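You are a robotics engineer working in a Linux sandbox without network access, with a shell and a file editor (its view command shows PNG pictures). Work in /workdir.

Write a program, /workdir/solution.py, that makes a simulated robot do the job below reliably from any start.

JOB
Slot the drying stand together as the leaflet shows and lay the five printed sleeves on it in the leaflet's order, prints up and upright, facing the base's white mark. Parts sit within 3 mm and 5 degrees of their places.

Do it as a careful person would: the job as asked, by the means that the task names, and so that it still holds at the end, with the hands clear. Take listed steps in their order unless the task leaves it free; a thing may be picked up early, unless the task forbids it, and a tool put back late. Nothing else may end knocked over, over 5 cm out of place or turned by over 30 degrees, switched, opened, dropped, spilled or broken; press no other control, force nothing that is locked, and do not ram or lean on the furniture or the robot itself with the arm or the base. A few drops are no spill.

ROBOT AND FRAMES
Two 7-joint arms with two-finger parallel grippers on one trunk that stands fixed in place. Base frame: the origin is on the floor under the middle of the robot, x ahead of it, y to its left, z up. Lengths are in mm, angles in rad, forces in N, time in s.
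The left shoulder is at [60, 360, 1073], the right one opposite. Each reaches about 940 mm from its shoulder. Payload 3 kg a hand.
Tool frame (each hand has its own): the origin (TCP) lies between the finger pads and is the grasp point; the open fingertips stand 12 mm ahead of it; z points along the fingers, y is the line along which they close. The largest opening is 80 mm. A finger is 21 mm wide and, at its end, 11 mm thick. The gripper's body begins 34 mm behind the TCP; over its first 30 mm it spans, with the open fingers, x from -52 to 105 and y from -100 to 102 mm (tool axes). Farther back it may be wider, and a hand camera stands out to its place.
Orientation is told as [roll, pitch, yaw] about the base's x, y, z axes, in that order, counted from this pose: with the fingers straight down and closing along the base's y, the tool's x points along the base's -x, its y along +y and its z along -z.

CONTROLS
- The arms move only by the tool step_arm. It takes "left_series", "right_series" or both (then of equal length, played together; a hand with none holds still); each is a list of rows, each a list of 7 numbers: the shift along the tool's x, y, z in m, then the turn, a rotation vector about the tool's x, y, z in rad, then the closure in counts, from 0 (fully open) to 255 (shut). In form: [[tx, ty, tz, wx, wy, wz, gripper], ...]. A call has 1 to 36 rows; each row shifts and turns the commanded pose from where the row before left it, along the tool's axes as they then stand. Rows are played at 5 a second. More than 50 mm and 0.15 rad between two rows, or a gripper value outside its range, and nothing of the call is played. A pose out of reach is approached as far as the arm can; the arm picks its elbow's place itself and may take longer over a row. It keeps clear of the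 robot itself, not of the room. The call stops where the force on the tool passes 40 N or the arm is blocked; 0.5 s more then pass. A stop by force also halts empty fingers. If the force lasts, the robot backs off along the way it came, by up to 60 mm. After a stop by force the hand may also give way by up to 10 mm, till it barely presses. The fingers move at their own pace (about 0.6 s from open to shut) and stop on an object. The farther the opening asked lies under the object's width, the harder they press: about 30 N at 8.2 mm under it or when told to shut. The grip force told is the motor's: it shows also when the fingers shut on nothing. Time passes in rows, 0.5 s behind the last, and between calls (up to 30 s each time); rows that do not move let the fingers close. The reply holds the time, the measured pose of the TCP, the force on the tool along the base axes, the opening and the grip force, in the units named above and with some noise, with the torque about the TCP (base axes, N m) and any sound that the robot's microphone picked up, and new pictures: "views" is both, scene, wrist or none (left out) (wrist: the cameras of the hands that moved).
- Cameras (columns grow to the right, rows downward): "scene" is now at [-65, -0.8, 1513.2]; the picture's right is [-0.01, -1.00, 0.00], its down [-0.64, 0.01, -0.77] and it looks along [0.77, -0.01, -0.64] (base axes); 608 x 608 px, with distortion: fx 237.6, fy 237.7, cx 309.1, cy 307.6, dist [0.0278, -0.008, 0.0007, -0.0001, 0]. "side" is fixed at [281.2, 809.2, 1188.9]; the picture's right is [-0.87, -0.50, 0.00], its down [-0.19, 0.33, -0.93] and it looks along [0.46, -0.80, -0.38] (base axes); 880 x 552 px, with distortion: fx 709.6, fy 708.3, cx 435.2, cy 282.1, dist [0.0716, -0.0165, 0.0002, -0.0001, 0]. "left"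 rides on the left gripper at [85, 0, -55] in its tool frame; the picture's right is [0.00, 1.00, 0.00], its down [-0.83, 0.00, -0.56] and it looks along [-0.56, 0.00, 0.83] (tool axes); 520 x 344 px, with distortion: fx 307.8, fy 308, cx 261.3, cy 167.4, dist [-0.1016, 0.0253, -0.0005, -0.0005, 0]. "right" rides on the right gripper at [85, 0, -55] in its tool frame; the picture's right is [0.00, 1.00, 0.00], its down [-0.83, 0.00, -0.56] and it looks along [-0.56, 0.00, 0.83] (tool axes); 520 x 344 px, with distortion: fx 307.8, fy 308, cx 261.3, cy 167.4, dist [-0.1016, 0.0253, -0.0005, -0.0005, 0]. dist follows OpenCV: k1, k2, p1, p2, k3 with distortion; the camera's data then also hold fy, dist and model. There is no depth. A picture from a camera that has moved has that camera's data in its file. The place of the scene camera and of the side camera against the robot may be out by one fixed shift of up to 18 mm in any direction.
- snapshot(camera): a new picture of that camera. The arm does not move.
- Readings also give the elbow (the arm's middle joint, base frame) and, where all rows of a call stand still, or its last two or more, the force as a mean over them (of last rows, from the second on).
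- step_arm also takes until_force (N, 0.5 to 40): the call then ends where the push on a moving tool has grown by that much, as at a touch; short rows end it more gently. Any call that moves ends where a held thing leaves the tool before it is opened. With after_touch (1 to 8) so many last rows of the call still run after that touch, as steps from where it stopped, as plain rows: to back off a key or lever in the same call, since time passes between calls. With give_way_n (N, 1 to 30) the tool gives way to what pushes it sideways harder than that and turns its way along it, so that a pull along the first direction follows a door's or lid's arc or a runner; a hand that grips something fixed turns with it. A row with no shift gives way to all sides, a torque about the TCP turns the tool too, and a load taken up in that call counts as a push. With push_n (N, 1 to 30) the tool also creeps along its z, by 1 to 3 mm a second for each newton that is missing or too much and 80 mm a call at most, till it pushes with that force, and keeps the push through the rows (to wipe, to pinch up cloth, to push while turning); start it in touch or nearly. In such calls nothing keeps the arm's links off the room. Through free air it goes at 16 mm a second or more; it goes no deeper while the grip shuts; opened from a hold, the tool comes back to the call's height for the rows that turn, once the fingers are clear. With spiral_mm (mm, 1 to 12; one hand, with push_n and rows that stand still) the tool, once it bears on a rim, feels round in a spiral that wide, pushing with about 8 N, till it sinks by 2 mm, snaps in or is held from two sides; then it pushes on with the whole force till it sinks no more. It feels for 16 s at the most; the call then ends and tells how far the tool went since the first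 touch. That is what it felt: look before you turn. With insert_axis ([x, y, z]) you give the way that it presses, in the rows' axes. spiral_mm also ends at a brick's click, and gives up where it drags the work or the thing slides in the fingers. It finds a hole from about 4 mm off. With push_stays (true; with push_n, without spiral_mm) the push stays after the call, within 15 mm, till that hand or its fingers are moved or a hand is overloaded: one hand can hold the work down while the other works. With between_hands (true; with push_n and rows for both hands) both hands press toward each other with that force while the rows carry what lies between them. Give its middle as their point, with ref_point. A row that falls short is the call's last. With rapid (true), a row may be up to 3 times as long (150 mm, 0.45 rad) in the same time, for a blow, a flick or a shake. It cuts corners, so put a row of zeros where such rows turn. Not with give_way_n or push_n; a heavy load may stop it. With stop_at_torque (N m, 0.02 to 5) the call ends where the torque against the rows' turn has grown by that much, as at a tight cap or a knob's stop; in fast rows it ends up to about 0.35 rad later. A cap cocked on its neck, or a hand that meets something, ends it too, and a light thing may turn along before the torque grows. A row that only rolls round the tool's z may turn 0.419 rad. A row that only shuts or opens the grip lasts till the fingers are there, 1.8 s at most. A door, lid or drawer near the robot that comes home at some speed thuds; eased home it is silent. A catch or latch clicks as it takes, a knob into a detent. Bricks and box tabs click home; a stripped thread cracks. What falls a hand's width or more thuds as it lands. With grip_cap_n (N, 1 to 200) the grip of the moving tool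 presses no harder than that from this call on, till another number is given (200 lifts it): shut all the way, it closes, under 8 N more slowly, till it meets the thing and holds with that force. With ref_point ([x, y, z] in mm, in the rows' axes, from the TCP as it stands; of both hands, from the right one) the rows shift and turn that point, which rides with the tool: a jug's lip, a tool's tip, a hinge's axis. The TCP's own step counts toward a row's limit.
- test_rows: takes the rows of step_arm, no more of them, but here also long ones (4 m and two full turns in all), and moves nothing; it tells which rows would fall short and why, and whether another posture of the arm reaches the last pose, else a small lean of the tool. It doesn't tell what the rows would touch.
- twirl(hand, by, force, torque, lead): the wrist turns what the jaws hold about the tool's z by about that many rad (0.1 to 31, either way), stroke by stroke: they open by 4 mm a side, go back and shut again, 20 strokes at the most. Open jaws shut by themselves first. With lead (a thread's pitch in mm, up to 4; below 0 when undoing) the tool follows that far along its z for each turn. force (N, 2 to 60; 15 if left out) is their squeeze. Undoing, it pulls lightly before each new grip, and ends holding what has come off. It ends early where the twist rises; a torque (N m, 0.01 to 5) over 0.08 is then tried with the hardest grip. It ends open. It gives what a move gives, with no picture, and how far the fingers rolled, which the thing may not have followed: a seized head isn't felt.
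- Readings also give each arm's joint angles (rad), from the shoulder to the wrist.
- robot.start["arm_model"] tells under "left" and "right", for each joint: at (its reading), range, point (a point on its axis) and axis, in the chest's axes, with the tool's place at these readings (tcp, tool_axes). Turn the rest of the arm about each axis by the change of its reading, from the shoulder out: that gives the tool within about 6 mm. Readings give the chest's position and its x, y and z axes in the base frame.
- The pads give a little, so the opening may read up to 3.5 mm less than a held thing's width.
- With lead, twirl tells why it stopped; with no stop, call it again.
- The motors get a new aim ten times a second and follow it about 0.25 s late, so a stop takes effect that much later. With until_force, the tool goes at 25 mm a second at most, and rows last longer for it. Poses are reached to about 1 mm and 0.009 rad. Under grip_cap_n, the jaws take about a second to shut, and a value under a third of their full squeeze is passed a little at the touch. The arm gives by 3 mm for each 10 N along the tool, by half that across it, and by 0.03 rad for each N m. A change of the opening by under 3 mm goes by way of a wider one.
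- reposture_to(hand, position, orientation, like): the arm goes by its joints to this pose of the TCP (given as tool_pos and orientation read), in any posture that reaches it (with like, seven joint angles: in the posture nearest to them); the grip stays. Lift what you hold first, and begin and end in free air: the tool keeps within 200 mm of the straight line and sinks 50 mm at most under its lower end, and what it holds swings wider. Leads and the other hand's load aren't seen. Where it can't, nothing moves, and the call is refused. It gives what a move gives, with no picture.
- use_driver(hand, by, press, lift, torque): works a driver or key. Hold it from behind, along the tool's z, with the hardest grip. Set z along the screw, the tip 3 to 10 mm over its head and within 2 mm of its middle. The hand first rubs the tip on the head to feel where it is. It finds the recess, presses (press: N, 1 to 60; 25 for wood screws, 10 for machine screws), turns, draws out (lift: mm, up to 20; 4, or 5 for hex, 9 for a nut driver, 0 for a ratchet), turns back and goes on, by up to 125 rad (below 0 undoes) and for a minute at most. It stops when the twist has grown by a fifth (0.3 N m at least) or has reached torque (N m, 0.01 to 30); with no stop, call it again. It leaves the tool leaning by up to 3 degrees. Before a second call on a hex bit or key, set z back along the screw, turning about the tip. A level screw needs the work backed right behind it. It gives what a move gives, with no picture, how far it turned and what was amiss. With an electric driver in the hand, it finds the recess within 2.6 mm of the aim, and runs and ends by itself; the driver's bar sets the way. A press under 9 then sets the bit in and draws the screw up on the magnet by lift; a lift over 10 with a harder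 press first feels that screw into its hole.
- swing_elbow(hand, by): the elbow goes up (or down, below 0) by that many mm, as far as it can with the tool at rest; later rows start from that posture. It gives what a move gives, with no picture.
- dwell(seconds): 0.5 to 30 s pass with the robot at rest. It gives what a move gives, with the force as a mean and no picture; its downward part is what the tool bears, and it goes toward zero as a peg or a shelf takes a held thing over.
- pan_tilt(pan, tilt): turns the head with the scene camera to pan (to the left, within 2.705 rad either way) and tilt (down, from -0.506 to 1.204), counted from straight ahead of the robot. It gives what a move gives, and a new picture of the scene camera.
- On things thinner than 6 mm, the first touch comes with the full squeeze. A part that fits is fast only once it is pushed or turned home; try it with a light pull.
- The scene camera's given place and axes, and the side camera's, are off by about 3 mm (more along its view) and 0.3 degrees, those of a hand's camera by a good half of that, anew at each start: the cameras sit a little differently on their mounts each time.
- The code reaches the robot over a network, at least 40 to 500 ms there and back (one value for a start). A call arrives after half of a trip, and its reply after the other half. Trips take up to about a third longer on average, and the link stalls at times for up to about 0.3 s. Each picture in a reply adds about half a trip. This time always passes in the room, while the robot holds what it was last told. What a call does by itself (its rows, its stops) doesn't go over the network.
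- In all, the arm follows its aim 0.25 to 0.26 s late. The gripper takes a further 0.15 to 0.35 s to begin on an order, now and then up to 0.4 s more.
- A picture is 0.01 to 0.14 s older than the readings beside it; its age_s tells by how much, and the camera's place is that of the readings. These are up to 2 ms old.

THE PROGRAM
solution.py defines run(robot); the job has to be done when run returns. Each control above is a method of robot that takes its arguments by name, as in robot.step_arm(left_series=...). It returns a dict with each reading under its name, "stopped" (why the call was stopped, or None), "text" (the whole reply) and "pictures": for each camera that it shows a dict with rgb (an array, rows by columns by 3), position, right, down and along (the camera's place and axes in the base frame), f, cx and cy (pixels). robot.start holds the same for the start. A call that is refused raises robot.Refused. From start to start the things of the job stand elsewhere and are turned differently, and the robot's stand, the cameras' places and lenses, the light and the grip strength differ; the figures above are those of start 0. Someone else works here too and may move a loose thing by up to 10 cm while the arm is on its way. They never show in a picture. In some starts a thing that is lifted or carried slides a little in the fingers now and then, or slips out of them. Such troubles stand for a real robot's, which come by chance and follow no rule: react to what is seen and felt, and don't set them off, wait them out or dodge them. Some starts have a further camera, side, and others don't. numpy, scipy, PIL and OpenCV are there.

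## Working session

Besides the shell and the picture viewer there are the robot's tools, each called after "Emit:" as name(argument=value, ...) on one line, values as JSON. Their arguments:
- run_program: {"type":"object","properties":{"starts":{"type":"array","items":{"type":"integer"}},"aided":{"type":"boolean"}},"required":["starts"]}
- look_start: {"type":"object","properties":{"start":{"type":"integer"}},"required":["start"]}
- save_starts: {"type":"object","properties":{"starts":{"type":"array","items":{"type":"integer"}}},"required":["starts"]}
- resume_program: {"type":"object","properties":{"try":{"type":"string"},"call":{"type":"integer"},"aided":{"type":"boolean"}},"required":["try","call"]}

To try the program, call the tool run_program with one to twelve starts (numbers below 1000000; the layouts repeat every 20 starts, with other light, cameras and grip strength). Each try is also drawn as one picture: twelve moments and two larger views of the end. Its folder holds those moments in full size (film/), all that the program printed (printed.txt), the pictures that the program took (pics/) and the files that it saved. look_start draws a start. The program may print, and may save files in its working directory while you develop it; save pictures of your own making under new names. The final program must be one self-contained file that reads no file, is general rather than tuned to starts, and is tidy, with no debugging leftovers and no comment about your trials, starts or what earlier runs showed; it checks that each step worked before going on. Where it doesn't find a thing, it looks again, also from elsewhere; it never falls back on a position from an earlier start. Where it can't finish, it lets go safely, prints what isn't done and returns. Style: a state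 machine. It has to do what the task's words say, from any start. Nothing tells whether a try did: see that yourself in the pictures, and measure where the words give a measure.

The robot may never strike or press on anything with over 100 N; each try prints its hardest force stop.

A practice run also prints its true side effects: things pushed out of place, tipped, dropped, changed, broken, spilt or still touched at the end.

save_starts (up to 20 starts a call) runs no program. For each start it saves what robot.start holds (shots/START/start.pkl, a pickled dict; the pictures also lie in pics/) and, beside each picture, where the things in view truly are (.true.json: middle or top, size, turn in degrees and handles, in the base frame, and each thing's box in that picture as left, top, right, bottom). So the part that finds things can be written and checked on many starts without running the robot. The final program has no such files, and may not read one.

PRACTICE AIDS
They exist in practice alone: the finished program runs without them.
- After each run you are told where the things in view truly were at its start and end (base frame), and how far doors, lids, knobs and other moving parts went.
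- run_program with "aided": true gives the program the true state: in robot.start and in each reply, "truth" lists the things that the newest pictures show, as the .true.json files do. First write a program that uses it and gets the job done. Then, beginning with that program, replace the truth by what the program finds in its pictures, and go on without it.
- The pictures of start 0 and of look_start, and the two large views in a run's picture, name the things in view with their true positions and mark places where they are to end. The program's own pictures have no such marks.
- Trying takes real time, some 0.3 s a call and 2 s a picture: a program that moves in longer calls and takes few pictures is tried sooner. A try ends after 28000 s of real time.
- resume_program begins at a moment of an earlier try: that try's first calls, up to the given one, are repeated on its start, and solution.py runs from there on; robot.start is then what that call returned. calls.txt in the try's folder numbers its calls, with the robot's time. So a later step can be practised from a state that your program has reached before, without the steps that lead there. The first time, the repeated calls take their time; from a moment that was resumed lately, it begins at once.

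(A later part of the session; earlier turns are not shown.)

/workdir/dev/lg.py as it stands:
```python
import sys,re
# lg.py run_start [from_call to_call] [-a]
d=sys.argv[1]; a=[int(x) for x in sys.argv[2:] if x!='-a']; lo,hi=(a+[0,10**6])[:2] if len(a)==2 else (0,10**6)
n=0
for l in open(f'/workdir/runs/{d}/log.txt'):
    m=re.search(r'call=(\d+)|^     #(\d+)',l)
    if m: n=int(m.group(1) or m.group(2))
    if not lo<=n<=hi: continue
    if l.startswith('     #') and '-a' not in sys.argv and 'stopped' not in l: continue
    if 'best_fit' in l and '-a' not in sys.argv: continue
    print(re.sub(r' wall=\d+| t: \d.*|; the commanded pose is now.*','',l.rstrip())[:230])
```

```bash
cd /workdir && python3 dev/lg.py 020_start45 28 75 -a | grep -v best_fit | cut -c1-190 | head -70; grep -n "MOVER\|SETBACK\|sought\|refit purple" runs/020_start46/log.txt | grep -v truth | cut -c1-140 | tail -42
```

```text
     #28 right n=1 to [500.8 110.8 974.7] err [ 0.3 -0.1  0.5] [ 0.03 -0.1  -0.19] F[0.2, 0.1, 0.3] open 79.9 g0.1
     #29 right n=5 to [526.4  12.7 927. ] err [-2.3  0.5 -0.5] [ 0.01 -0.11 -0.14] F[-0.6, -0.1, 0.4] open 79.9 g0.1
     #30 right n=1 to [524.1  13.2 926.5] err [-0.1 -0.   0. ] [-0.  0.  0.] F[-0.5, 0.3, 0.7] open 79.9 g0.1
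     #31 right n=15 to [502.9  81.4 926.9] err [1.3 0.  0.7] [ 0.38 -0.25 -0.19] F[0.7, 0.0, -0.1] open 79.9 g0.0
     #32 right n=9 to [491.5 117.8 909.1] err [2.4 0.4 0.4] [-0.28  0.32  0.33] F[-0.7, 0.4, -0.4] open 79.9 g0.0
     #33 right n=1 to [493.2 118.1 909.4] err [0.6 0.2 0.4] [-0.   -0.01  0.18] F[-0.4, -0.1, 0.8] open 79.9 g0.0
   calibrated 12 (486.5,112.8,766.8|-89.6,0.0) [array([ 0.145, -1.02 ,  0.668,  0.001,  0.006, -0.002]), array([ 0.694,  0.889,  0.957, -0.002, -0.003, -0.001])] [0.99, 0.98, 1.0, 1.0, 1.0, 
READ  call=33 t=63.9
     #34 right n=10 to [611.1 -50.4 930.1] err [-3.  -0.1 -0.6] [0.11 0.06 0.02] F[-0.3, 0.6, -0.2] open 79.9 g0.0
     #35 right n=1 to [608.1 -50.5 929.5] err [ 0.  -0.2  0. ] [-0.11 -0.   -0.27] F[0.2, 0.1, -0.4] open 79.9 g0.1
   page 0.5288889 ['blue', 'red', 'purple', 'green', 'orange']
CHOOSE bearer call=35 t=68.6
FIND bearer call=35 t=68.6
     #36 right n=12 to [ 320. -380. 1080.] err [ 0.2 -0.3 -1. ] [ 0.11 -0.57  0.  ] F[0.3, -0.8, 0.0] open 79.9 g0.1
   hints bearer [[486.0, 491.0, 776.0], [231.0, 290.0, 776.0], [948.0, -19.0, 776.0], [336.0, 92.0, 776.0], [228.0, -121.0, 776.0], [471.0, 302.0, 776.0], [366.0, -223.0, 776.0]]
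     #38 left n=4 to [ 413.4  468.3 1003.1] err [-1.1  2.9  4.6] [0.18 0.4  0.32] F[0.2, -1.3, 1.4] open 80.0 g0.1
     #39 left n=1 to [ 412.3  471.2 1007.7] err [ 0.2 -0.4  0.1] [ 0.3  -0.21 -0.14] F[1.5, 0.4, 0.7] open 80.0 g0.0
     #40 left n=8 to [ 419.6  536.7 1011.9] err [-1.1 -0.2  0.5] [ 0.19 -0.22 -0.54] F[0.9, -0.1, 0.7] open 80.0 g0.1
     #41 left n=1 to [ 418.5  536.5 1012.4] err [ 0.4  0.2 -0.3] [-0.   -0.    0.23] F[-0.4, 0.1, 0.0] open 80.0 g0.1
     #42 left n=15 to [ 454.5  422.8 1011.9] err [ 2.3 -0.4 -1.9] [ 0.21 -0.    0.23] F[-0.5, -0.3, 0.1] open 80.0 g0.0
     #43 left n=1 to [ 456.9  415.2 1011.9] err [0.9 0.5 1.2] [-0.09  0.04 -0.05] F[0.3, 0.3, 1.0] open 80.0 g0.1
     #44 left n=1 to [ 457.   415.3 1012. ] err [0.9 0.6 0.9] [-0.08  0.03 -0.1 ] F[0.2, -0.5, -0.9] open 80.0 g0.1
   inspect [('guard', '(462.0,518.2,747.6|0.1,0.3)', 0.87), ('guard', '(462.0,481.5,747.7|0.0,0.5)', 0.77), ('rail', '(462.3,445.7,747.9|0.0,0.3)', 0.91), ('rail', '(462.4,409.9,748.0|0.1,0.
     #45 left n=9 to [ 386.8  415.1 1001.6] err [ 0.7  0.7 -1.1] [-0.33  0.22  0.  ] F[-0.6, -0.6, 0.3] open 80.0 g0.0
     #46 left n=1 to [ 387.5  415.8 1000.5] err [-0.  0.  0.] [-0.01  0.06  0.23] F[0.3, 0.1, -0.2] open 80.0 g0.0
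     #47 left n=8 to [ 401.9  482.1 1010.5] err [-0.5 -0.   0.6] [ 0.31 -0.08 -0.06] F[-0.8, 0.3, -0.3] open 80.0 g0.0
     #48 left n=1 to [ 401.4  482.1 1011.1] err [-0.1 -0.  -0.1] [0.08 0.09 0.23] F[0.4, -1.0, 1.1] open 80.0 g0.0
     #49 left n=15 to [ 421.7  364.6 1010.5] err [-2.4 -1.1  2.6] [0.03 0.1  0.39] F[-0.8, -0.5, 0.2] open 80.0 g0.0
     #50 left n=1 to [ 423.1  356.8 1010.5] err [ 0.   0.8 -0.2] [ 0.03 -0.34 -0.23] F[0.3, 0.6, -0.5] open 80.0 g0.1
     #51 left n=1 to [ 423.1  356.9 1010.4] err [ 0.   0.7 -0. ] [-0.03 -0.39 -0.3 ] F[0.1, -0.9, 0.4] open 80.0 g0.1
   inspect [('guard', '(462.0,518.8,748.0|0.1,1.0)', 0.84), ('guard', '(462.1,482.5,748.0|0.1,0.6)', 0.84), ('bearer', '(462.2,374.1,747.9|0.0,0.2)', 0.87), ('bearer', '(462.2,337.9,747.9|0.
CHOOSE bearer call=51 t=102.5
PLAN bearer call=51 t=102.5
   plan bearer left  grip [ 0.   0.  37.5] [[-1.0, 0.0, -0.0], [0.0, 0.0, -1.0]] 15 slack [103, 210]
PICK bearer call=52 t=102.5
     #53 left n=13 to [462.2 337.9 845.4] err [-0.2  0.2  0.5] [-0.29 -0.2  -0.17] F[-0.3, -0.9, 0.3] open 14.9 g0.1
     #54 left n=1 to [462.  338.1 845.9] err [0.1 0.2 0. ] [-0.   -0.06  0.11] F[-1.1, -0.5, 0.2] open 14.9 g0.2
   refit bearer [-0.60 0.13 0.01|0.27 -0.06 0.04] 0.88
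     #55 left n=3 to [461.5 337.7 811.4] err [ 1.3  0.5 -1.3] [-0.1  -0.14 -0.21] F[0.2, 0.7, -0.5] open 14.9 g0.0
     #56 left n=1 to [461.5 337.7 811.4] err [-0.1 -0.5 -1.2] [0.3  0.32 0.19] F[-0.5, 0.6, 0.0] open 14.9 g0.1
     #57 left n=1 to [461.5 337.7 811.4] err [ 0.2 -0.5 -0. ] [0.24 0.21 0.08] F[0.1, -0.4, -0.4] open 14.9 g0.0
     #58 left n=9 to [461.6 337.9 785.4] err [ 1.3 -0.6  0.1] [0.24 0.21 0.08] F[0.3, 0.0, 0.4] open 14.9 g0.1 {'until_force': 5}
     #59 left n=3 to [462.2 337.6 785.5] err [ 0.7 -0.3  0. ] [0.14 0.12 0.04] F[-0.2, 0.1, -0.1] open 8.4 g42.7
     NEW 60 cross bearer [463.0, 338.0, 797.0] 0.0 1
     #60 left n=4 to [462.2 337.6 810.5] err [ 2.1 -0.2  0. ] [0.14 0.23 0.04] F[-0.5, -0.7, -0.3] open 8.4 g42.6
CARRY bearer call=60 t=120.5
     NEW 61 cross bearer [578.0, 130.0, 856.0] -83.0 1
     #61 left n=15 to [577.7 128.3 869.9] err [ 0.3  0.9 -0.2] [-0.13 -0.39  0.27] F[-0.8, 0.0, -0.8] open 8.4 g42.9
     NEW 62 cross bearer [585.0, 111.0, 820.0] -90.0 0
     #62 left n=2 to [586.5 112.2 834.4] err [-1.3 -2.  -0.9] [-0.17  0.23 -0.19] F[0.3, 0.0, -0.3] open 8.4 g43.2
     #64 right n=10 to [429.3 -43.7 984.3] err [-0.4 -1.1 -0.3] [-0.38  0.53 -0.26] F[0.1, 0.0, 0.5] open 79.9 g0.0
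ALIGN bearer call=64 t=128.7
     #65 right n=1 to [428.9 -44.8 984. ] err [ 0.2 -0.2 -0.1] [ 0.12 -0.04 -0.09] F[0.4, -0.1, 0.3] open 79.9 g0.0
     #66 left n=1 to [585.6 110.8 833.8] err [-0.5 -0.1 -0.5] [ 0.   -0.04 -0.01] F[-0.2, -0.2, 0.2] open 8.4 g43.2
   held bearer moved [0.28 0.42 0.47|0.76 0.09 0.08] 0.83 [[0.87, 218.09], [0.86, 64.15]]
   truth held cross bearer [585.0, 112.0, 819.0] -90.0 0 mine [585.2 111.7 820. ] (585.4,111.7,796.2|-89.6,0.6)
   stand (486.5,112.7,766.8|-89.6,0.0) 0.93
SEAT bearer call=66 t=130.5
     NEW 67 cross bearer [585.0, 113.0, 796.0] -90.0 1
     #67 left n=6 to [586.6 112.4 807.9] err [-1.1  0.3  1.5] [-0.02 -0.13 -0.15] F[0.1, -0.1, 0.1] open 8.4 g43.2 {'until_force': 5}
     NEW 68 cross bearer [587.0, 113.0, 794.0] -90.0 1
     #68 left n=1 to [586.6 112.4 806.9] err [ 0.2 -0.1  1.2] [-0.02 -0.13 -0.15] F[0.4, -0.6, -1.0] open 8.4 g42.9
     #69 left n=1 to [586.6 112.4 806.9] err [ 0.1  0.1 -0.3] [-0.02 -0.13 -0.15] F[-1.4, 0.0, -0.6] open 8.4 g42.9
   over [-0.04 0.20 14.17|0.13 -0.03 -0.15]
     NEW 70 cross bearer [586.0, 114.0, 779.0] -90.0 1
     #70 left n=6 to [586.6 112.4 789.9] err [-0.2  0.2  3.3] [ 0.09  0.05 -0.09] F[-0.4, -0.8, 0.8] open 8.4 g43.4 {'until_force': 8} stopped in row 6 (left hand): the force on the tool cha
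   down [-0.22 -0.21 0.77|-0.04 0.09 -0.09]
     #71 left n=3 to [586.4 112.6 793.2] err [-0. -0.  0.] [0.11 0.   0.  ] F[-0.7, 0.0, 0.5] open 15.0 g0.2
     #72 left n=3 to [586.7 112.6 818.2] err [-1.8  1.1 -0.3] [ 0.11  0.   -0.  ] F[0.1, -0.6, 0.0] open 15.0 g0.1
CHECK bearer call=72 t=140.5
261:   sought bearer (673.9,240.6,748.1|3.4,0.0) 0.82
319:   MOVER one rail 44 5 14
326:   SETBACK the rail is not where it was
345:   sought rail (667.8,348.5,748.5|3.4,0.1) 0.9
409:   SETBACK the rail is not where it was
427:   sought rail (670.2,312.2,748.2|3.4,0.3) 0.88
443:   MOVER stand rail 24 162 -15
501:   SETBACK the guard is not where it was
520:   sought guard (663.2,420.8,747.7|-176.6,0.5) 0.83
543:   MOVER stand guard 22 5 -12
601:   MOVER one guard 42 231 -3
609:   SETBACK the guard is not where it was
628:   sought guard (665.6,386.5,748.2|-176.8,0.7) 0.74
764:   MOVER all red 22 25 -11
770:   SETBACK the red is not where it was
789:   sought red (654.4,-337.1,757.8|-91.8,0.7) 0.99
846:   MOVER one purple 60 174 11
851:   refit purple [0.43 2.64 -0.11|0.16 -0.06 0.39] 0.64
855:   SETBACK the fingers have met something beside the purple
884:   sought purple (790.6,-341.2,758.2|-91.9,0.6) 0.98
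911:   sought purple (790.2,-370.0,758.1|-91.8,0.4) 0.98
922:   refit purple [-0.25 -0.26 -0.02|0.19 0.11 -0.06] 0.9
926:   SETBACK the fingers have met something beside the purple
938:   refit purple [-0.39 0.10 -0.32|0.16 0.02 0.03] 0.89
942:   SETBACK the fingers have met something beside the purple
955:   refit purple [0.51 -0.04 0.33|0.26 0.07 0.01] 0.91
962:   SETBACK the fingers have met something beside the purple
974:   refit purple [-0.09 0.28 -0.14|0.16 -0.01 0.01] 0.89
981:   SETBACK the fingers have met something beside the purple
993:   refit purple [-0.32 -0.19 -0.10|0.11 0.01 -0.04] 0.9
1000:   SETBACK the fingers have met something beside the purple
1012:   refit purple [0.13 -0.29 0.30|0.07 -0.01 0.05] 0.89
1019:   SETBACK the fingers have met something beside the purple
1031:   refit purple [0.05 -0.09 0.04|0.13 0.01 0.02] 0.9
1038:   SETBACK the fingers have met something beside the purple
1067:   sought purple (788.6,-418.8,758.2|-92.3,0.5) 0.98
1079:   refit purple [-0.95 0.03 -0.25|0.20 0.10 0.00] 0.97
1133:   SETBACK the green is not where it was
1152:   sought green (518.4,-332.3,757.9|-91.7,0.5) 0.99
1211:   SETBACK the orange is not where it was
1230:   sought orange (655.7,-336.3,757.8|-91.8,0.5) 0.99
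1249:   MOVER stand orange 68 89 -9
```

```bash
cd /workdir && sed -n 840,965p runs/020_start46/log.txt | grep -v "best_fit\|swing\|^left_\|^right_" | sed 's/ wall=[0-9]*//; s/stopped in row.*/STOP/' | cut -c1-175 | grep -v "n=1 to.*open 79\|n=[0-9][0-9]* to.*open 79\|open 80" ; grep -n -B6 -A3 "SETBACK the right arm" runs/020_start45/log.txt | cut -c1-190; ls runs/020_start46 | grep "d04[5-9].*jpg\|d05.*jpg"
```

```text
   check red [0.35 0.68 -0.05|0.72 0.08 0.16] 0.9
CHOOSE red call=447 t=938.3
CHOOSE purple call=447 t=938.3
PLAN purple call=447 t=938.3
   plan purple right  grip [16.   0.   4.5] [[1.0, -0.0, -0.0], [-0.0, 0.0, -1.0]] 53 slack [42, 136]
   MOVER one purple 60 174 11
PICK purple call=449 t=941.9
     #450 right n=12 to [ 747.5 -367.   822.7] err [ 1.3 -0.2  2.3] [-0.04  0.   -0.01] F[-0.5, -0.1, 0.5] open 52.8 g0.1    
     #451 right n=1 to [ 748.8 -367.2  825. ] err [-0.2  0.  -0.1] [ 0.06 -0.   -0.  ] F[0.5, -0.3, 0.2] open 52.8 g0.1    
   refit purple [0.43 2.64 -0.11|0.16 -0.06 0.39] 0.64
     #452 right n=4 to [ 749.7 -367.7  777.1] err [-0.2 -1.3 -0.4] [0.14 0.09 0.06] F[0.5, -0.5, 0.3] open 52.8 g0.1    
     #453 right n=1 to [ 749.7 -367.7  777.1] err [-0.6 -0.2  0.1] [0.14 0.09 0.06] F[-0.8, 0.2, 0.4] open 52.8 g0.1    
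     #454 right n=5 to [ 749.6 -367.8  762.6] err [-0.2  0.2 10.5] [0.14 0.09 0.06] F[0.0, 0.3, -0.1] open 52.8 g0.0 {'until_force': 5} STOP
   SETBACK the fingers have met something beside the purple
RECOVER purple call=454 t=951.0
     #456 right n=3 to [ 749.4 -367.6  773.1] err [-0.1  0.   0. ] [-0.02 -0.52  0.06] F[-0.4, -0.3, 0.2] open 59.1 g0.2    
     #457 right n=4 to [ 749.7 -367.5  808.1] err [-0.2 -0.2  0.6] [-0.02 -0.52  0.06] F[0.3, -0.3, -0.5] open 59.1 g0.0    
CHOOSE purple call=457 t=955.7
PLAN purple call=457 t=955.7
SHOVE purple call=458 t=955.7
   shove right purple [-70.    2.3   0. ] (750.1,-351.8,773.5|-136.9,180.0) True
     #459 right n=13 to [ 750.1 -351.8  808.5] err [2.5 0.8 2.6] [-0.25 -0.07  0.09] F[0.1, -0.3, 0.7] open 0.1 g29.6    
     #460 right n=1 to [ 750.1 -351.8  798.5] err [1.5 0.8 1.4] [-0.25 -0.07  0.09] F[0.1, 0.4, 0.0] open 0.1 g29.8    
     #461 right n=1 to [ 750.1 -351.8  798.5] err [-0.2 -0.3 -0.3] [-0.25 -0.07  0.09] F[-0.2, 0.0, 0.8] open 0.1 g29.5    
     #462 right n=13 to [ 750.1 -351.8  761.5] err [-1.3  0.  11.5] [-0.25 -0.07  0.09] F[-0.5, 0.2, -0.2] open 0.1 g29.4 {'until_force': 3} STOP
     NEW 463 orange printed sleeve [656.0, -337.0, 759.0] -92.0 0
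     #463 right n=12 to [ 678.8 -349.5  773. ] err [ 1.5 -0.  -0.1] [-0.01 -0.16  0.  ] F[1.1, -0.3, 3.3] open 0.1 g30.1 {'push_n': 4, 'insert_axis': [-0.0019999986666668105, 
     #464 right n=4 to [ 680.3 -349.5  807.9] err [-2.2 -1.3 -1.2] [ 0.01  0.16 -0.  ] F[-0.5, 1.2, -0.2] open 0.1 g29.7    
FIND purple call=464 t=975.5
   stand (686.2,-0.6,766.8|-91.9,0.0) 0.77
   sought purple (790.6,-341.2,758.2|-91.9,0.6) 0.98
   truth sought purple printed sleeve [791.0, -342.0, 759.0] -92.0 0 mine [ 790.6 -341.2  759.7] (790.6,-341.2,758.2|-91.9,0.6)
   refit orange [3.95 2.39 -0.37|0.28 0.18 -0.34] 0.18
CHOOSE purple call=473 t=992.8
PLAN purple call=473 t=992.8
SHOVE purple call=474 t=992.8
   shove right purple [ -1. -30.   0.] (790.6,-341.2,773.7|-136.9,180.0) True
     #475 right n=10 to [ 790.6 -341.2  808.7] err [ 2.4  3.2 -1.1] [-0.08  0.08 -0.21] F[0.0, 0.1, 0.4] open 0.1 g29.4    
     #476 right n=1 to [ 790.6 -341.2  798.7] err [ 0.5 -1.4  0.1] [-0.08 -0.08 -0.21] F[0.8, 0.1, -0.2] open 0.1 g29.2    
     #477 right n=13 to [ 790.6 -341.2  761.7] err [-1.2 -4.1 11.3] [-0.08 -0.08 -0.21] F[0.4, -0.2, -0.1] open 0.1 g29.2 {'until_force': 3} STOP
     NEW 478 purple printed sleeve [790.0, -370.0, 759.0] -92.0 0
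     #478 right n=5 to [ 788.4 -375.3  773. ] err [ 0.4  0.5 -0.3] [ 0.08 -0.08  0.  ] F[-0.6, 2.2, 2.9] open 0.1 g29.8 {'push_n': 4, 'insert_axis': [1.224359217481973e-16, 0.
     #479 right n=4 to [ 788.8 -374.8  807.7] err [-1.4 -1.8 -1.3] [-0.08  0.08 -0.  ] F[0.8, -0.2, -0.9] open 0.1 g29.5    
FIND purple call=479 t=1025.2
   stand (685.8,-1.1,766.8|-91.8,0.0) 0.84
   sought purple (790.2,-370.0,758.1|-91.8,0.4) 0.98
   truth sought purple printed sleeve [790.0, -370.0, 759.0] -92.0 0 mine [ 790.2 -370.   759.6] (790.2,-370.0,758.1|-91.8,0.4)
   refit orange [-5.78 2.21 -0.78|0.45 -0.31 -0.49] 0.14
CHOOSE purple call=488 t=1043.7
PLAN purple call=488 t=1043.7
   plan purple right  grip [46.   0.  10.5] [[0.97, -0.0, -0.24], [-0.24, 0.0, -0.97]] 53 slack [52, 171]
PICK purple call=489 t=1043.7
     #490 right n=10 to [ 788.8 -430.4  826.9] err [ 1.8  1.2 -1.9] [-0.11  0.1  -0.05] F[0.0, 0.0, 0.9] open 53.0 g0.1    
     #491 right n=1 to [ 790.6 -429.2  825. ] err [-0.2 -0.3 -0.5] [ 0.   -0.   -0.11] F[-0.2, -0.8, -0.2] open 53.0 g0.1    
   refit purple [-0.25 -0.26 -0.02|0.19 0.11 -0.06] 0.9
     #492 right n=4 to [ 788.5 -417.8  776.8] err [-1.   0.6  2. ] [ 0.23 -0.11  0.02] F[-0.6, 0.2, 0.5] open 53.0 g0.1    
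     #493 right n=1 to [ 788.5 -417.8  776.8] err [ 0.6 -0.3  0.3] [-0.23 -0.2  -0.  ] F[0.6, 0.0, 0.1] open 53.0 g0.2    
     #494 right n=3 to [ 788.5 -415.7  768.6] err [ 0.2 -1.1  3.6] [-0.23 -0.2  -0.  ] F[-0.4, 0.0, 0.4] open 53.0 g0.1 {'until_force': 5} STOP
   SETBACK the fingers have met something beside the purple
RECOVER purple call=494 t=1070.0
     #496 right n=3 to [ 788.7 -416.8  772.2] err [ 0.1  0.  -0.1] [ 0.  0. -0.] F[-0.5, -0.7, 0.1] open 59.2 g0.0    
     #497 right n=4 to [ 788.4 -425.1  806.2] err [-0.2  0.2 -0.7] [-0.    0.   -0.11] F[-0.6, 0.1, -0.2] open 59.2 g0.1    
CHOOSE purple call=497 t=1074.9
PLAN purple call=497 t=1074.9
   plan purple right  grip [46.   0.  10.5] [[0.97, -0.0, -0.24], [-0.24, 0.0, -0.97]] 53 slack [53, 171]
PICK purple call=498 t=1074.9
     #499 right n=8 to [ 788.2 -430.2  826.8] err [ 1.8 -0.4  1.3] [0.3  0.17 0.38] F[-0.4, 0.5, 0.3] open 53.1 g0.1    
     #500 right n=1 to [ 788.9 -430.4  827.3] err [ 0.8 -0.4  0.5] [0.08 0.22 0.27] F[-0.1, -0.3, 0.4] open 53.1 g0.0    
   refit purple [-0.39 0.10 -0.32|0.16 0.02 0.03] 0.89
     #501 right n=4 to [ 788.5 -417.4  776.5] err [-0.6 -1.  -0.1] [0.17 0.33 0.35] F[0.2, -0.9, 0.3] open 53.1 g0.1    
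     #502 right n=1 to [ 788.5 -417.4  776.5] err [-0.5 -0.6  0.3] [-0.24 -0.04 -0.26] F[0.4, -0.1, 0.4] open 53.1 g0.0    
     #503 right n=3 to [ 788.6 -415.3  768.2] err [-0.  -1.1  4. ] [-0.24 -0.05 -0.15] F[0.0, 0.0, 0.6] open 53.1 g0.0 {'until_force': 5} STOP
   SETBACK the fingers have met something beside the purple
RECOVER purple call=503 t=1084.5
     #505 right n=3 to [ 788.6 -416.4  772.2] err [-0.  -0.2  0. ] [ 0.    0.   -0.11] F[0.3, 0.1, -0.5] open 59.1 g0.1    
     #506 right n=4 to [ 788.3 -424.7  806.2] err [-0.6  0.1 -0.1] [-0.   -0.11 -0.03] F[0.0, -0.4, 0.0] open 59.1 g0.0    
CHOOSE purple call=506 t=1089.5
PLAN purple call=506 t=1089.5
   plan purple right  grip [46.  0.  7.] [[0.93, -0.05, -0.35], [-0.36, -0.13, -0.92]] 53 slack [22, 159]
PICK purple call=507 t=1089.5
     ELBOW right [368.8, -438.1, 1149.2]
     #508 right n=9 to [ 795.8 -437.1  820.2] err [ 1.4 -1.2 -3.4] [ 0.31 -0.05 -0.11] F[-0.5, -0.9, -1.0] open 53.2 g0.1    
     #509 right n=1 to [ 796.2 -437.5  819. ] err [ 1.1 -1.  -1.9] [ 0.19 -0.14 -0.12] F[0.5, 0.6, 0.0] open 53.2 g0.1    
   refit purple [0.51 -0.04 0.33|0.26 0.07 0.01] 0.91
     #510 right n=4 to [ 789.6 -419.1  773.3] err [-0.4  0.1  3.5] [ 0.09 -0.26 -0.31] F[-2.2, -0.9, 5.1] open 53.1 g0.0    
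     #511 right n=1 to [ 789.6 -419.1  773.3] err [0.1 0.1 3.3] [-0.15 -0.4   0.14] F[-3.8, -0.8, 10.8] open 52.0 g0.1    
     #512 right n=1 to [ 789.6 -419.1  773.3] err [ 1.1 -0.   2.8] [-0.16 -0.51  0.1 ] F[-3.2, -0.8, 12.6] open 52.3 g0.0    
     #513 right n=1 to [ 789.6 -419.1  773.3] err [1.1 0.1 2.9] [-0.03 -0.3  -0.1 ] F[-1.7, -0.6, 13.8] open 52.5 g0.1    
     #514 right n=1 to [ 789.6 -419.1  773.3] err [1.3 0.1 2.7] [-0.16 -0.51 -0.07] F[-4.4, -1.1, 18.3] open 52.1 g0.1    
     #515 right n=4 to [ 788.5 -415.8  765. ] err [ 2.8 -3.3 11.1] [-0.2  -0.93 -0.06] F[-0.8, 0.7, 4.2] open 52.9 g0.2 {'until_force': 5} STOP
   SETBACK the fingers have met something beside the purple
RECOVER purple call=515 t=1101.9
     #517 right n=3 to [ 791.3 -419.1  776.1] err [ 0.1  0.2 -1.1] [-0. -0.  0.] F[-0.5, 0.2, -0.5] open 58.8 g0.0    
197-   inspect [('guard', '(462.0,481.8,747.5|0.1,0.3)', 0.84), ('guard', '(462.0,518.1,747.4|0.1,0.1)', 0.88), ('rail', '(462.4,446.0,747.8|0.1,0.0)', 0.91), ('rail', '(462.5,409.9,747.8|0.
198-     #121 left n=15 to [ 248.2  291.1 1058.5] err [ 1.3  1.  -0.8] [-0.22 -0.38 -0.09] F[1.4, 0.7, -0.1] open 80.1 g0.1    
199-     #122 left n=2 to [ 221.5  274.5 1064.7] err [ 1.2  0.5 -0.4] [-0.07  0.2   0.06] F[0.4, -0.6, 0.3] open 80.1 g0.1    
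200-     #123 left n=1 to [ 222.2  274.8 1064.5] err [0.5 0.4 0. ] [-0.12  0.14  0.19] F[0.4, -0.1, 0.0] open 80.1 g0.1    
201-     #124 left n=8 to [ 320.  380. 1080.] err [-2.  -0.3  1.7] [0.23 0.11 0.11] F[0.4, 0.3, 0.4] open 80.1 g0.0    
202-     #125 right n=15 to [ 211.3  195.6 1003. ] err [  8.3 -55.5   6.9] [ 0.33  0.19 -6.92] F[0.6, 0.8, -1.3] open 79.9 g0.1    
203:   SETBACK the right arm has not arrived: None
204-RECOVER bearer call=125 t=241.6 wall=158
205-     #126 left n=3 to [ 318.   379.7 1081.7] err [ 0.2  0.1 -0.3] [ 0.06 -0.11 -0.11] F[0.3, 0.1, 1.1] open 80.1 g0.2    
206-     #127 right n=3 to [ 219.6  140.1 1009.9] err [ 0.  -0.1 -0.2] [ 0.26  0.02 -0.13] F[0.5, 0.5, 0.1] open 79.9 g0.1    
207-     #128 right n=4 to [ 221.1  143.4 1044.7] err [ -0.9  -3.3 -34.1] [ 0.26  0.02 -0.13] F[0.0, -0.1, 0.6] open 79.9 g0.0    
208-CHOOSE bearer call=128 t=245.0 wall=160
209-FIND bearer call=128 t=245.0 wall=160
210-     #129 right n=3 to [ 241.9   29.7 1036.6] err [ -2.7  -1.9 -14.6] [ 0.31 -0.22 -0.29] F[-0.5, 0.8, 0.1] open 79.9 g0.1    
211:   SETBACK the right arm has not arrived: None
212-RECOVER bearer call=129 t=246.3 wall=160
213-     #130 left n=3 to [ 318.   379.7 1081.7] err [ 0.1  0.2 -0.3] [0. 0. 0.] F[0.1, 0.7, -0.1] open 80.1 g0.1    
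214-     #131 right n=3 to [ 239.2   27.8 1022. ] err [ 0.2  0.  -0.3] [-0.29  0.    0.01] F[0.0, 0.6, 0.5] open 79.9 g0.1    
d0451_pick.jpg
d0473_seek.jpg
d0488_seek.jpg
d0491_pick.jpg
d0500_pick.jpg
d0509_pick.jpg
d0521_pick.jpg
d0533_pick.jpg
d0545_pick.jpg
d0557_pick.jpg
d0582_seek.jpg
d0586_pick.jpg
d0598_align.jpg
```

```bash
cd /workdir && grep -n "inspect\|hints\|^FIND\|SETBACK\|MOVER\|plan " runs/020_start45/log.txt | sed 's/|[-0-9.,]*)//g; s/[() ]//g' | cut -c1-330 | head -24; ls runs/020_start45 | grep inspect
```

```text
43:FINDbearercall=35t=68.6wall=37
45:hintsbearer[[486.0,491.0,776.0],[231.0,290.0,776.0],[948.0,-19.0,776.0],[336.0,92.0,776.0],[228.0,-121.0,776.0],[471.0,302.0,776.0],[366.0,-223.0,776.0]]
53:inspect['guard','462.0,518.2,747.6',0.87,'guard','462.0,481.5,747.7',0.77,'rail','462.3,445.7,747.9',0.91,'rail','462.4,409.9,748.0',0.89,'bearer','462.2,373.7,747.5',0.85,'guard','474.2,305.4,750.7',0.47,'bearer','462.3,337.8,747.6',0.89]
61:inspect['guard','462.0,518.8,748.0',0.84,'guard','462.1,482.5,748.0',0.84,'bearer','462.2,374.1,747.9',0.87,'bearer','462.2,337.9,747.9',0.86,'guard','475.9,410.1,747.9',0.39,'rail','462.2,445.8,748.3',0.89,'guard','476.2,299.4,750.8',0.4]
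64:planbearerleftgrip[0.0.37.5][[-1.0,0.0,-0.0],[0.0,0.0,-1.0]]15slack[103,210]
117:planbearerleftgrip[0.0.37.5][[-1.0,0.0,-0.0],[0.0,0.0,-1.0]]15slack[102,189]
130:MOVERstandbearer28415
186:FINDbearercall=110t=203.7wall=133
189:hintsbearer[[477.0,491.0,776.0],[231.0,269.0,776.0],[228.0,-262.0,776.0],[948.0,-19.0,776.0],[336.0,92.0,776.0]]
197:inspect['guard','462.0,481.8,747.5',0.84,'guard','462.0,518.1,747.4',0.88,'rail','462.4,446.0,747.8',0.91,'rail','462.5,409.9,747.8',0.89,'guard','472.6,307.1,750.6',0.36]
203:SETBACKtherightarmhasnotarrived:None
209:FINDbearercall=128t=245.0wall=160
211:SETBACKtherightarmhasnotarrived:None
217:FINDbearercall=132t=250.3wall=162
221:hintsbearer[[486.0,488.0,776.0],[231.0,287.0,776.0],[228.0,-256.0,776.0],[336.0,89.0,776.0]]
228:inspect['guard','461.9,517.8,747.6',0.83,'guard','462.0,481.9,747.7',0.86,'rail','462.3,445.7,748.1',0.88,'rail','462.4,409.8,748.1',0.9,'bearer','462.0,301.8,748.0',0.89]
236:inspect['guard','461.8,482.6,748.1',0.77,'guard','461.8,518.5,748.1',0.87,'rail','462.1,445.9,748.4',0.89,'rail','462.2,409.9,748.4',0.92,'bearer','462.0,301.8,748.0',0.84]
239:planbearerleftgrip[0.0.37.5][[1.0,-0.0,-0.0],[-0.0,0.0,-1.0]]15slack[97,108]
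240:MOVERonebearer60125-17
247:SETBACKthebearerisnotwhereitwas
253:FINDbearercall=156t=306.2wall=199
271:planbearerleftgrip[0.0.37.5][[-1.0,0.0,-0.0],[0.0,0.0,-1.0]]15slack[106,108]
328:planrailleftgrip[17.70.45.][[-1.0,0.0,-0.0],[0.0,0.0,-1.0]]15slack[121,238]
379:planrailleftgrip[17.70.45.][[-1.0,0.0,-0.0],[0.0,0.0,-1.0]]15slack[126,170]
d0044_inspect.jpg
d0051_inspect.jpg
d0120_inspect.jpg
d0142_inspect.jpg
d0149_inspect.jpg
d0326_inspect.jpg
d0332_inspect.jpg
```

```bash
cd /workdir && grep -h -A2 "^PICK" -A8 runs/01[89]*/log.txt runs/020*/log.txt | grep "^   refit" | awk '{k=($2=="bearer"||$2=="rail"||$2=="guard")?$2:"sleeve"; print k,$NF}' | sort | awk '{a[$1]=a[$1]" "$2} END{for(k in a) print k":"a[k]}' | cut -c1-420; grep -h "^   review" runs/01[89]*/log.txt runs/020*/log.txt | awk '{print $2,$(NF-1),$NF}' | sort | awk '{a[$1]=a[$1]" "$2"/"$3} END{for(k in a) print k":"a[k]}' | cut -c1-300
```

```text
guard: 0.16 0.28 0.65 0.72 0.76 0.77 0.79 0.84 0.86 0.88 0.89 0.89 0.89 0.91 0.91 0.91 0.92 0.92 0.92 0.93 0.93 0.93 0.93
bearer: 0.06 0.18 0.21 0.21 0.24 0.72 0.78 0.79 0.8 0.8 0.81 0.82 0.83 0.83 0.84 0.84 0.84 0.85 0.85 0.85 0.86 0.86 0.86 0.86 0.86 0.87 0.88 0.88 0.88 0.89 0.9 0.9 0.9 0.91 0.91 0.92
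rail: 0.15 0.18 0.22 0.25 0.77 0.77 0.78 0.8 0.8 0.81 0.81 0.81 0.82 0.83 0.83 0.84 0.84 0.85 0.86 0.86 0.89 0.92
sleeve: 0.11 0.12 0.13 0.15 0.16 0.19 0.22 0.22 0.23 0.25 0.27 0.28 0.64 0.87 0.89 0.89 0.89 0.9 0.9 0.9 0.91 0.91 0.95 0.95 0.95 0.96 0.96 0.96 0.96 0.96 0.97 0.97 0.97 0.97 0.97 0.97 0.97 0.97 0.97 0.97 0.97 0.97 0.97 0.97 0.97 0.97 0.97 0.97 0.97 0.97 0.97 0.97 0.97 0.97 0.97 0.97 0.97 0.97 0.97
orange: 0.87/928 0.94/916 0.94/919 0.94/925 0.94/926 0.96/920 0.96/920 0.96/922
guard: 0.78/474 0.81/434 0.82/594 0.84/489 0.85/487 0.86/490 0.86/560 0.88/544 0.9/481 0.9/497 0.9/568 0.91/485 0.91/545 0.91/558 0.93/489 0.96/518
bearer: 0.36/11 0.36/12 0.38/6 0.46/16 0.46/18 0.47/35 0.5/33 0.51/18 0.53/29 0.54/46 0.55/29 0.56/17 0.57/17 0.57/35 0.58/19 0.58/26 0.59/25 0.61/23 0.61/26 0.62/24 0.64/33 0.68/25 0.69/26 0.7/35
purple: 0.88/973 0.89/979 0.91/979 0.94/975 0.94/978 0.94/981 0.95/922 0.95/978
red: 0.9/896 0.94/883 0.94/886 0.96/885 0.96/887 0.98/883 0.99/884 0.99/884
rail: 0.66/228 0.73/243 0.76/207 0.76/218 0.76/260 0.78/225 0.79/223 0.79/275 0.8/203 0.8/207 0.81/198 0.83/207 0.86/229 0.87/208 0.88/216 0.89/189
green: 0.91/923 0.97/924 0.98/919 0.98/919 0.98/921 0.98/922 0.98/924 0.98/926
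blue: 0.94/797 0.98/742 0.98/745 0.98/750 0.98/757 0.98/807 0.98/867 0.99/745
```

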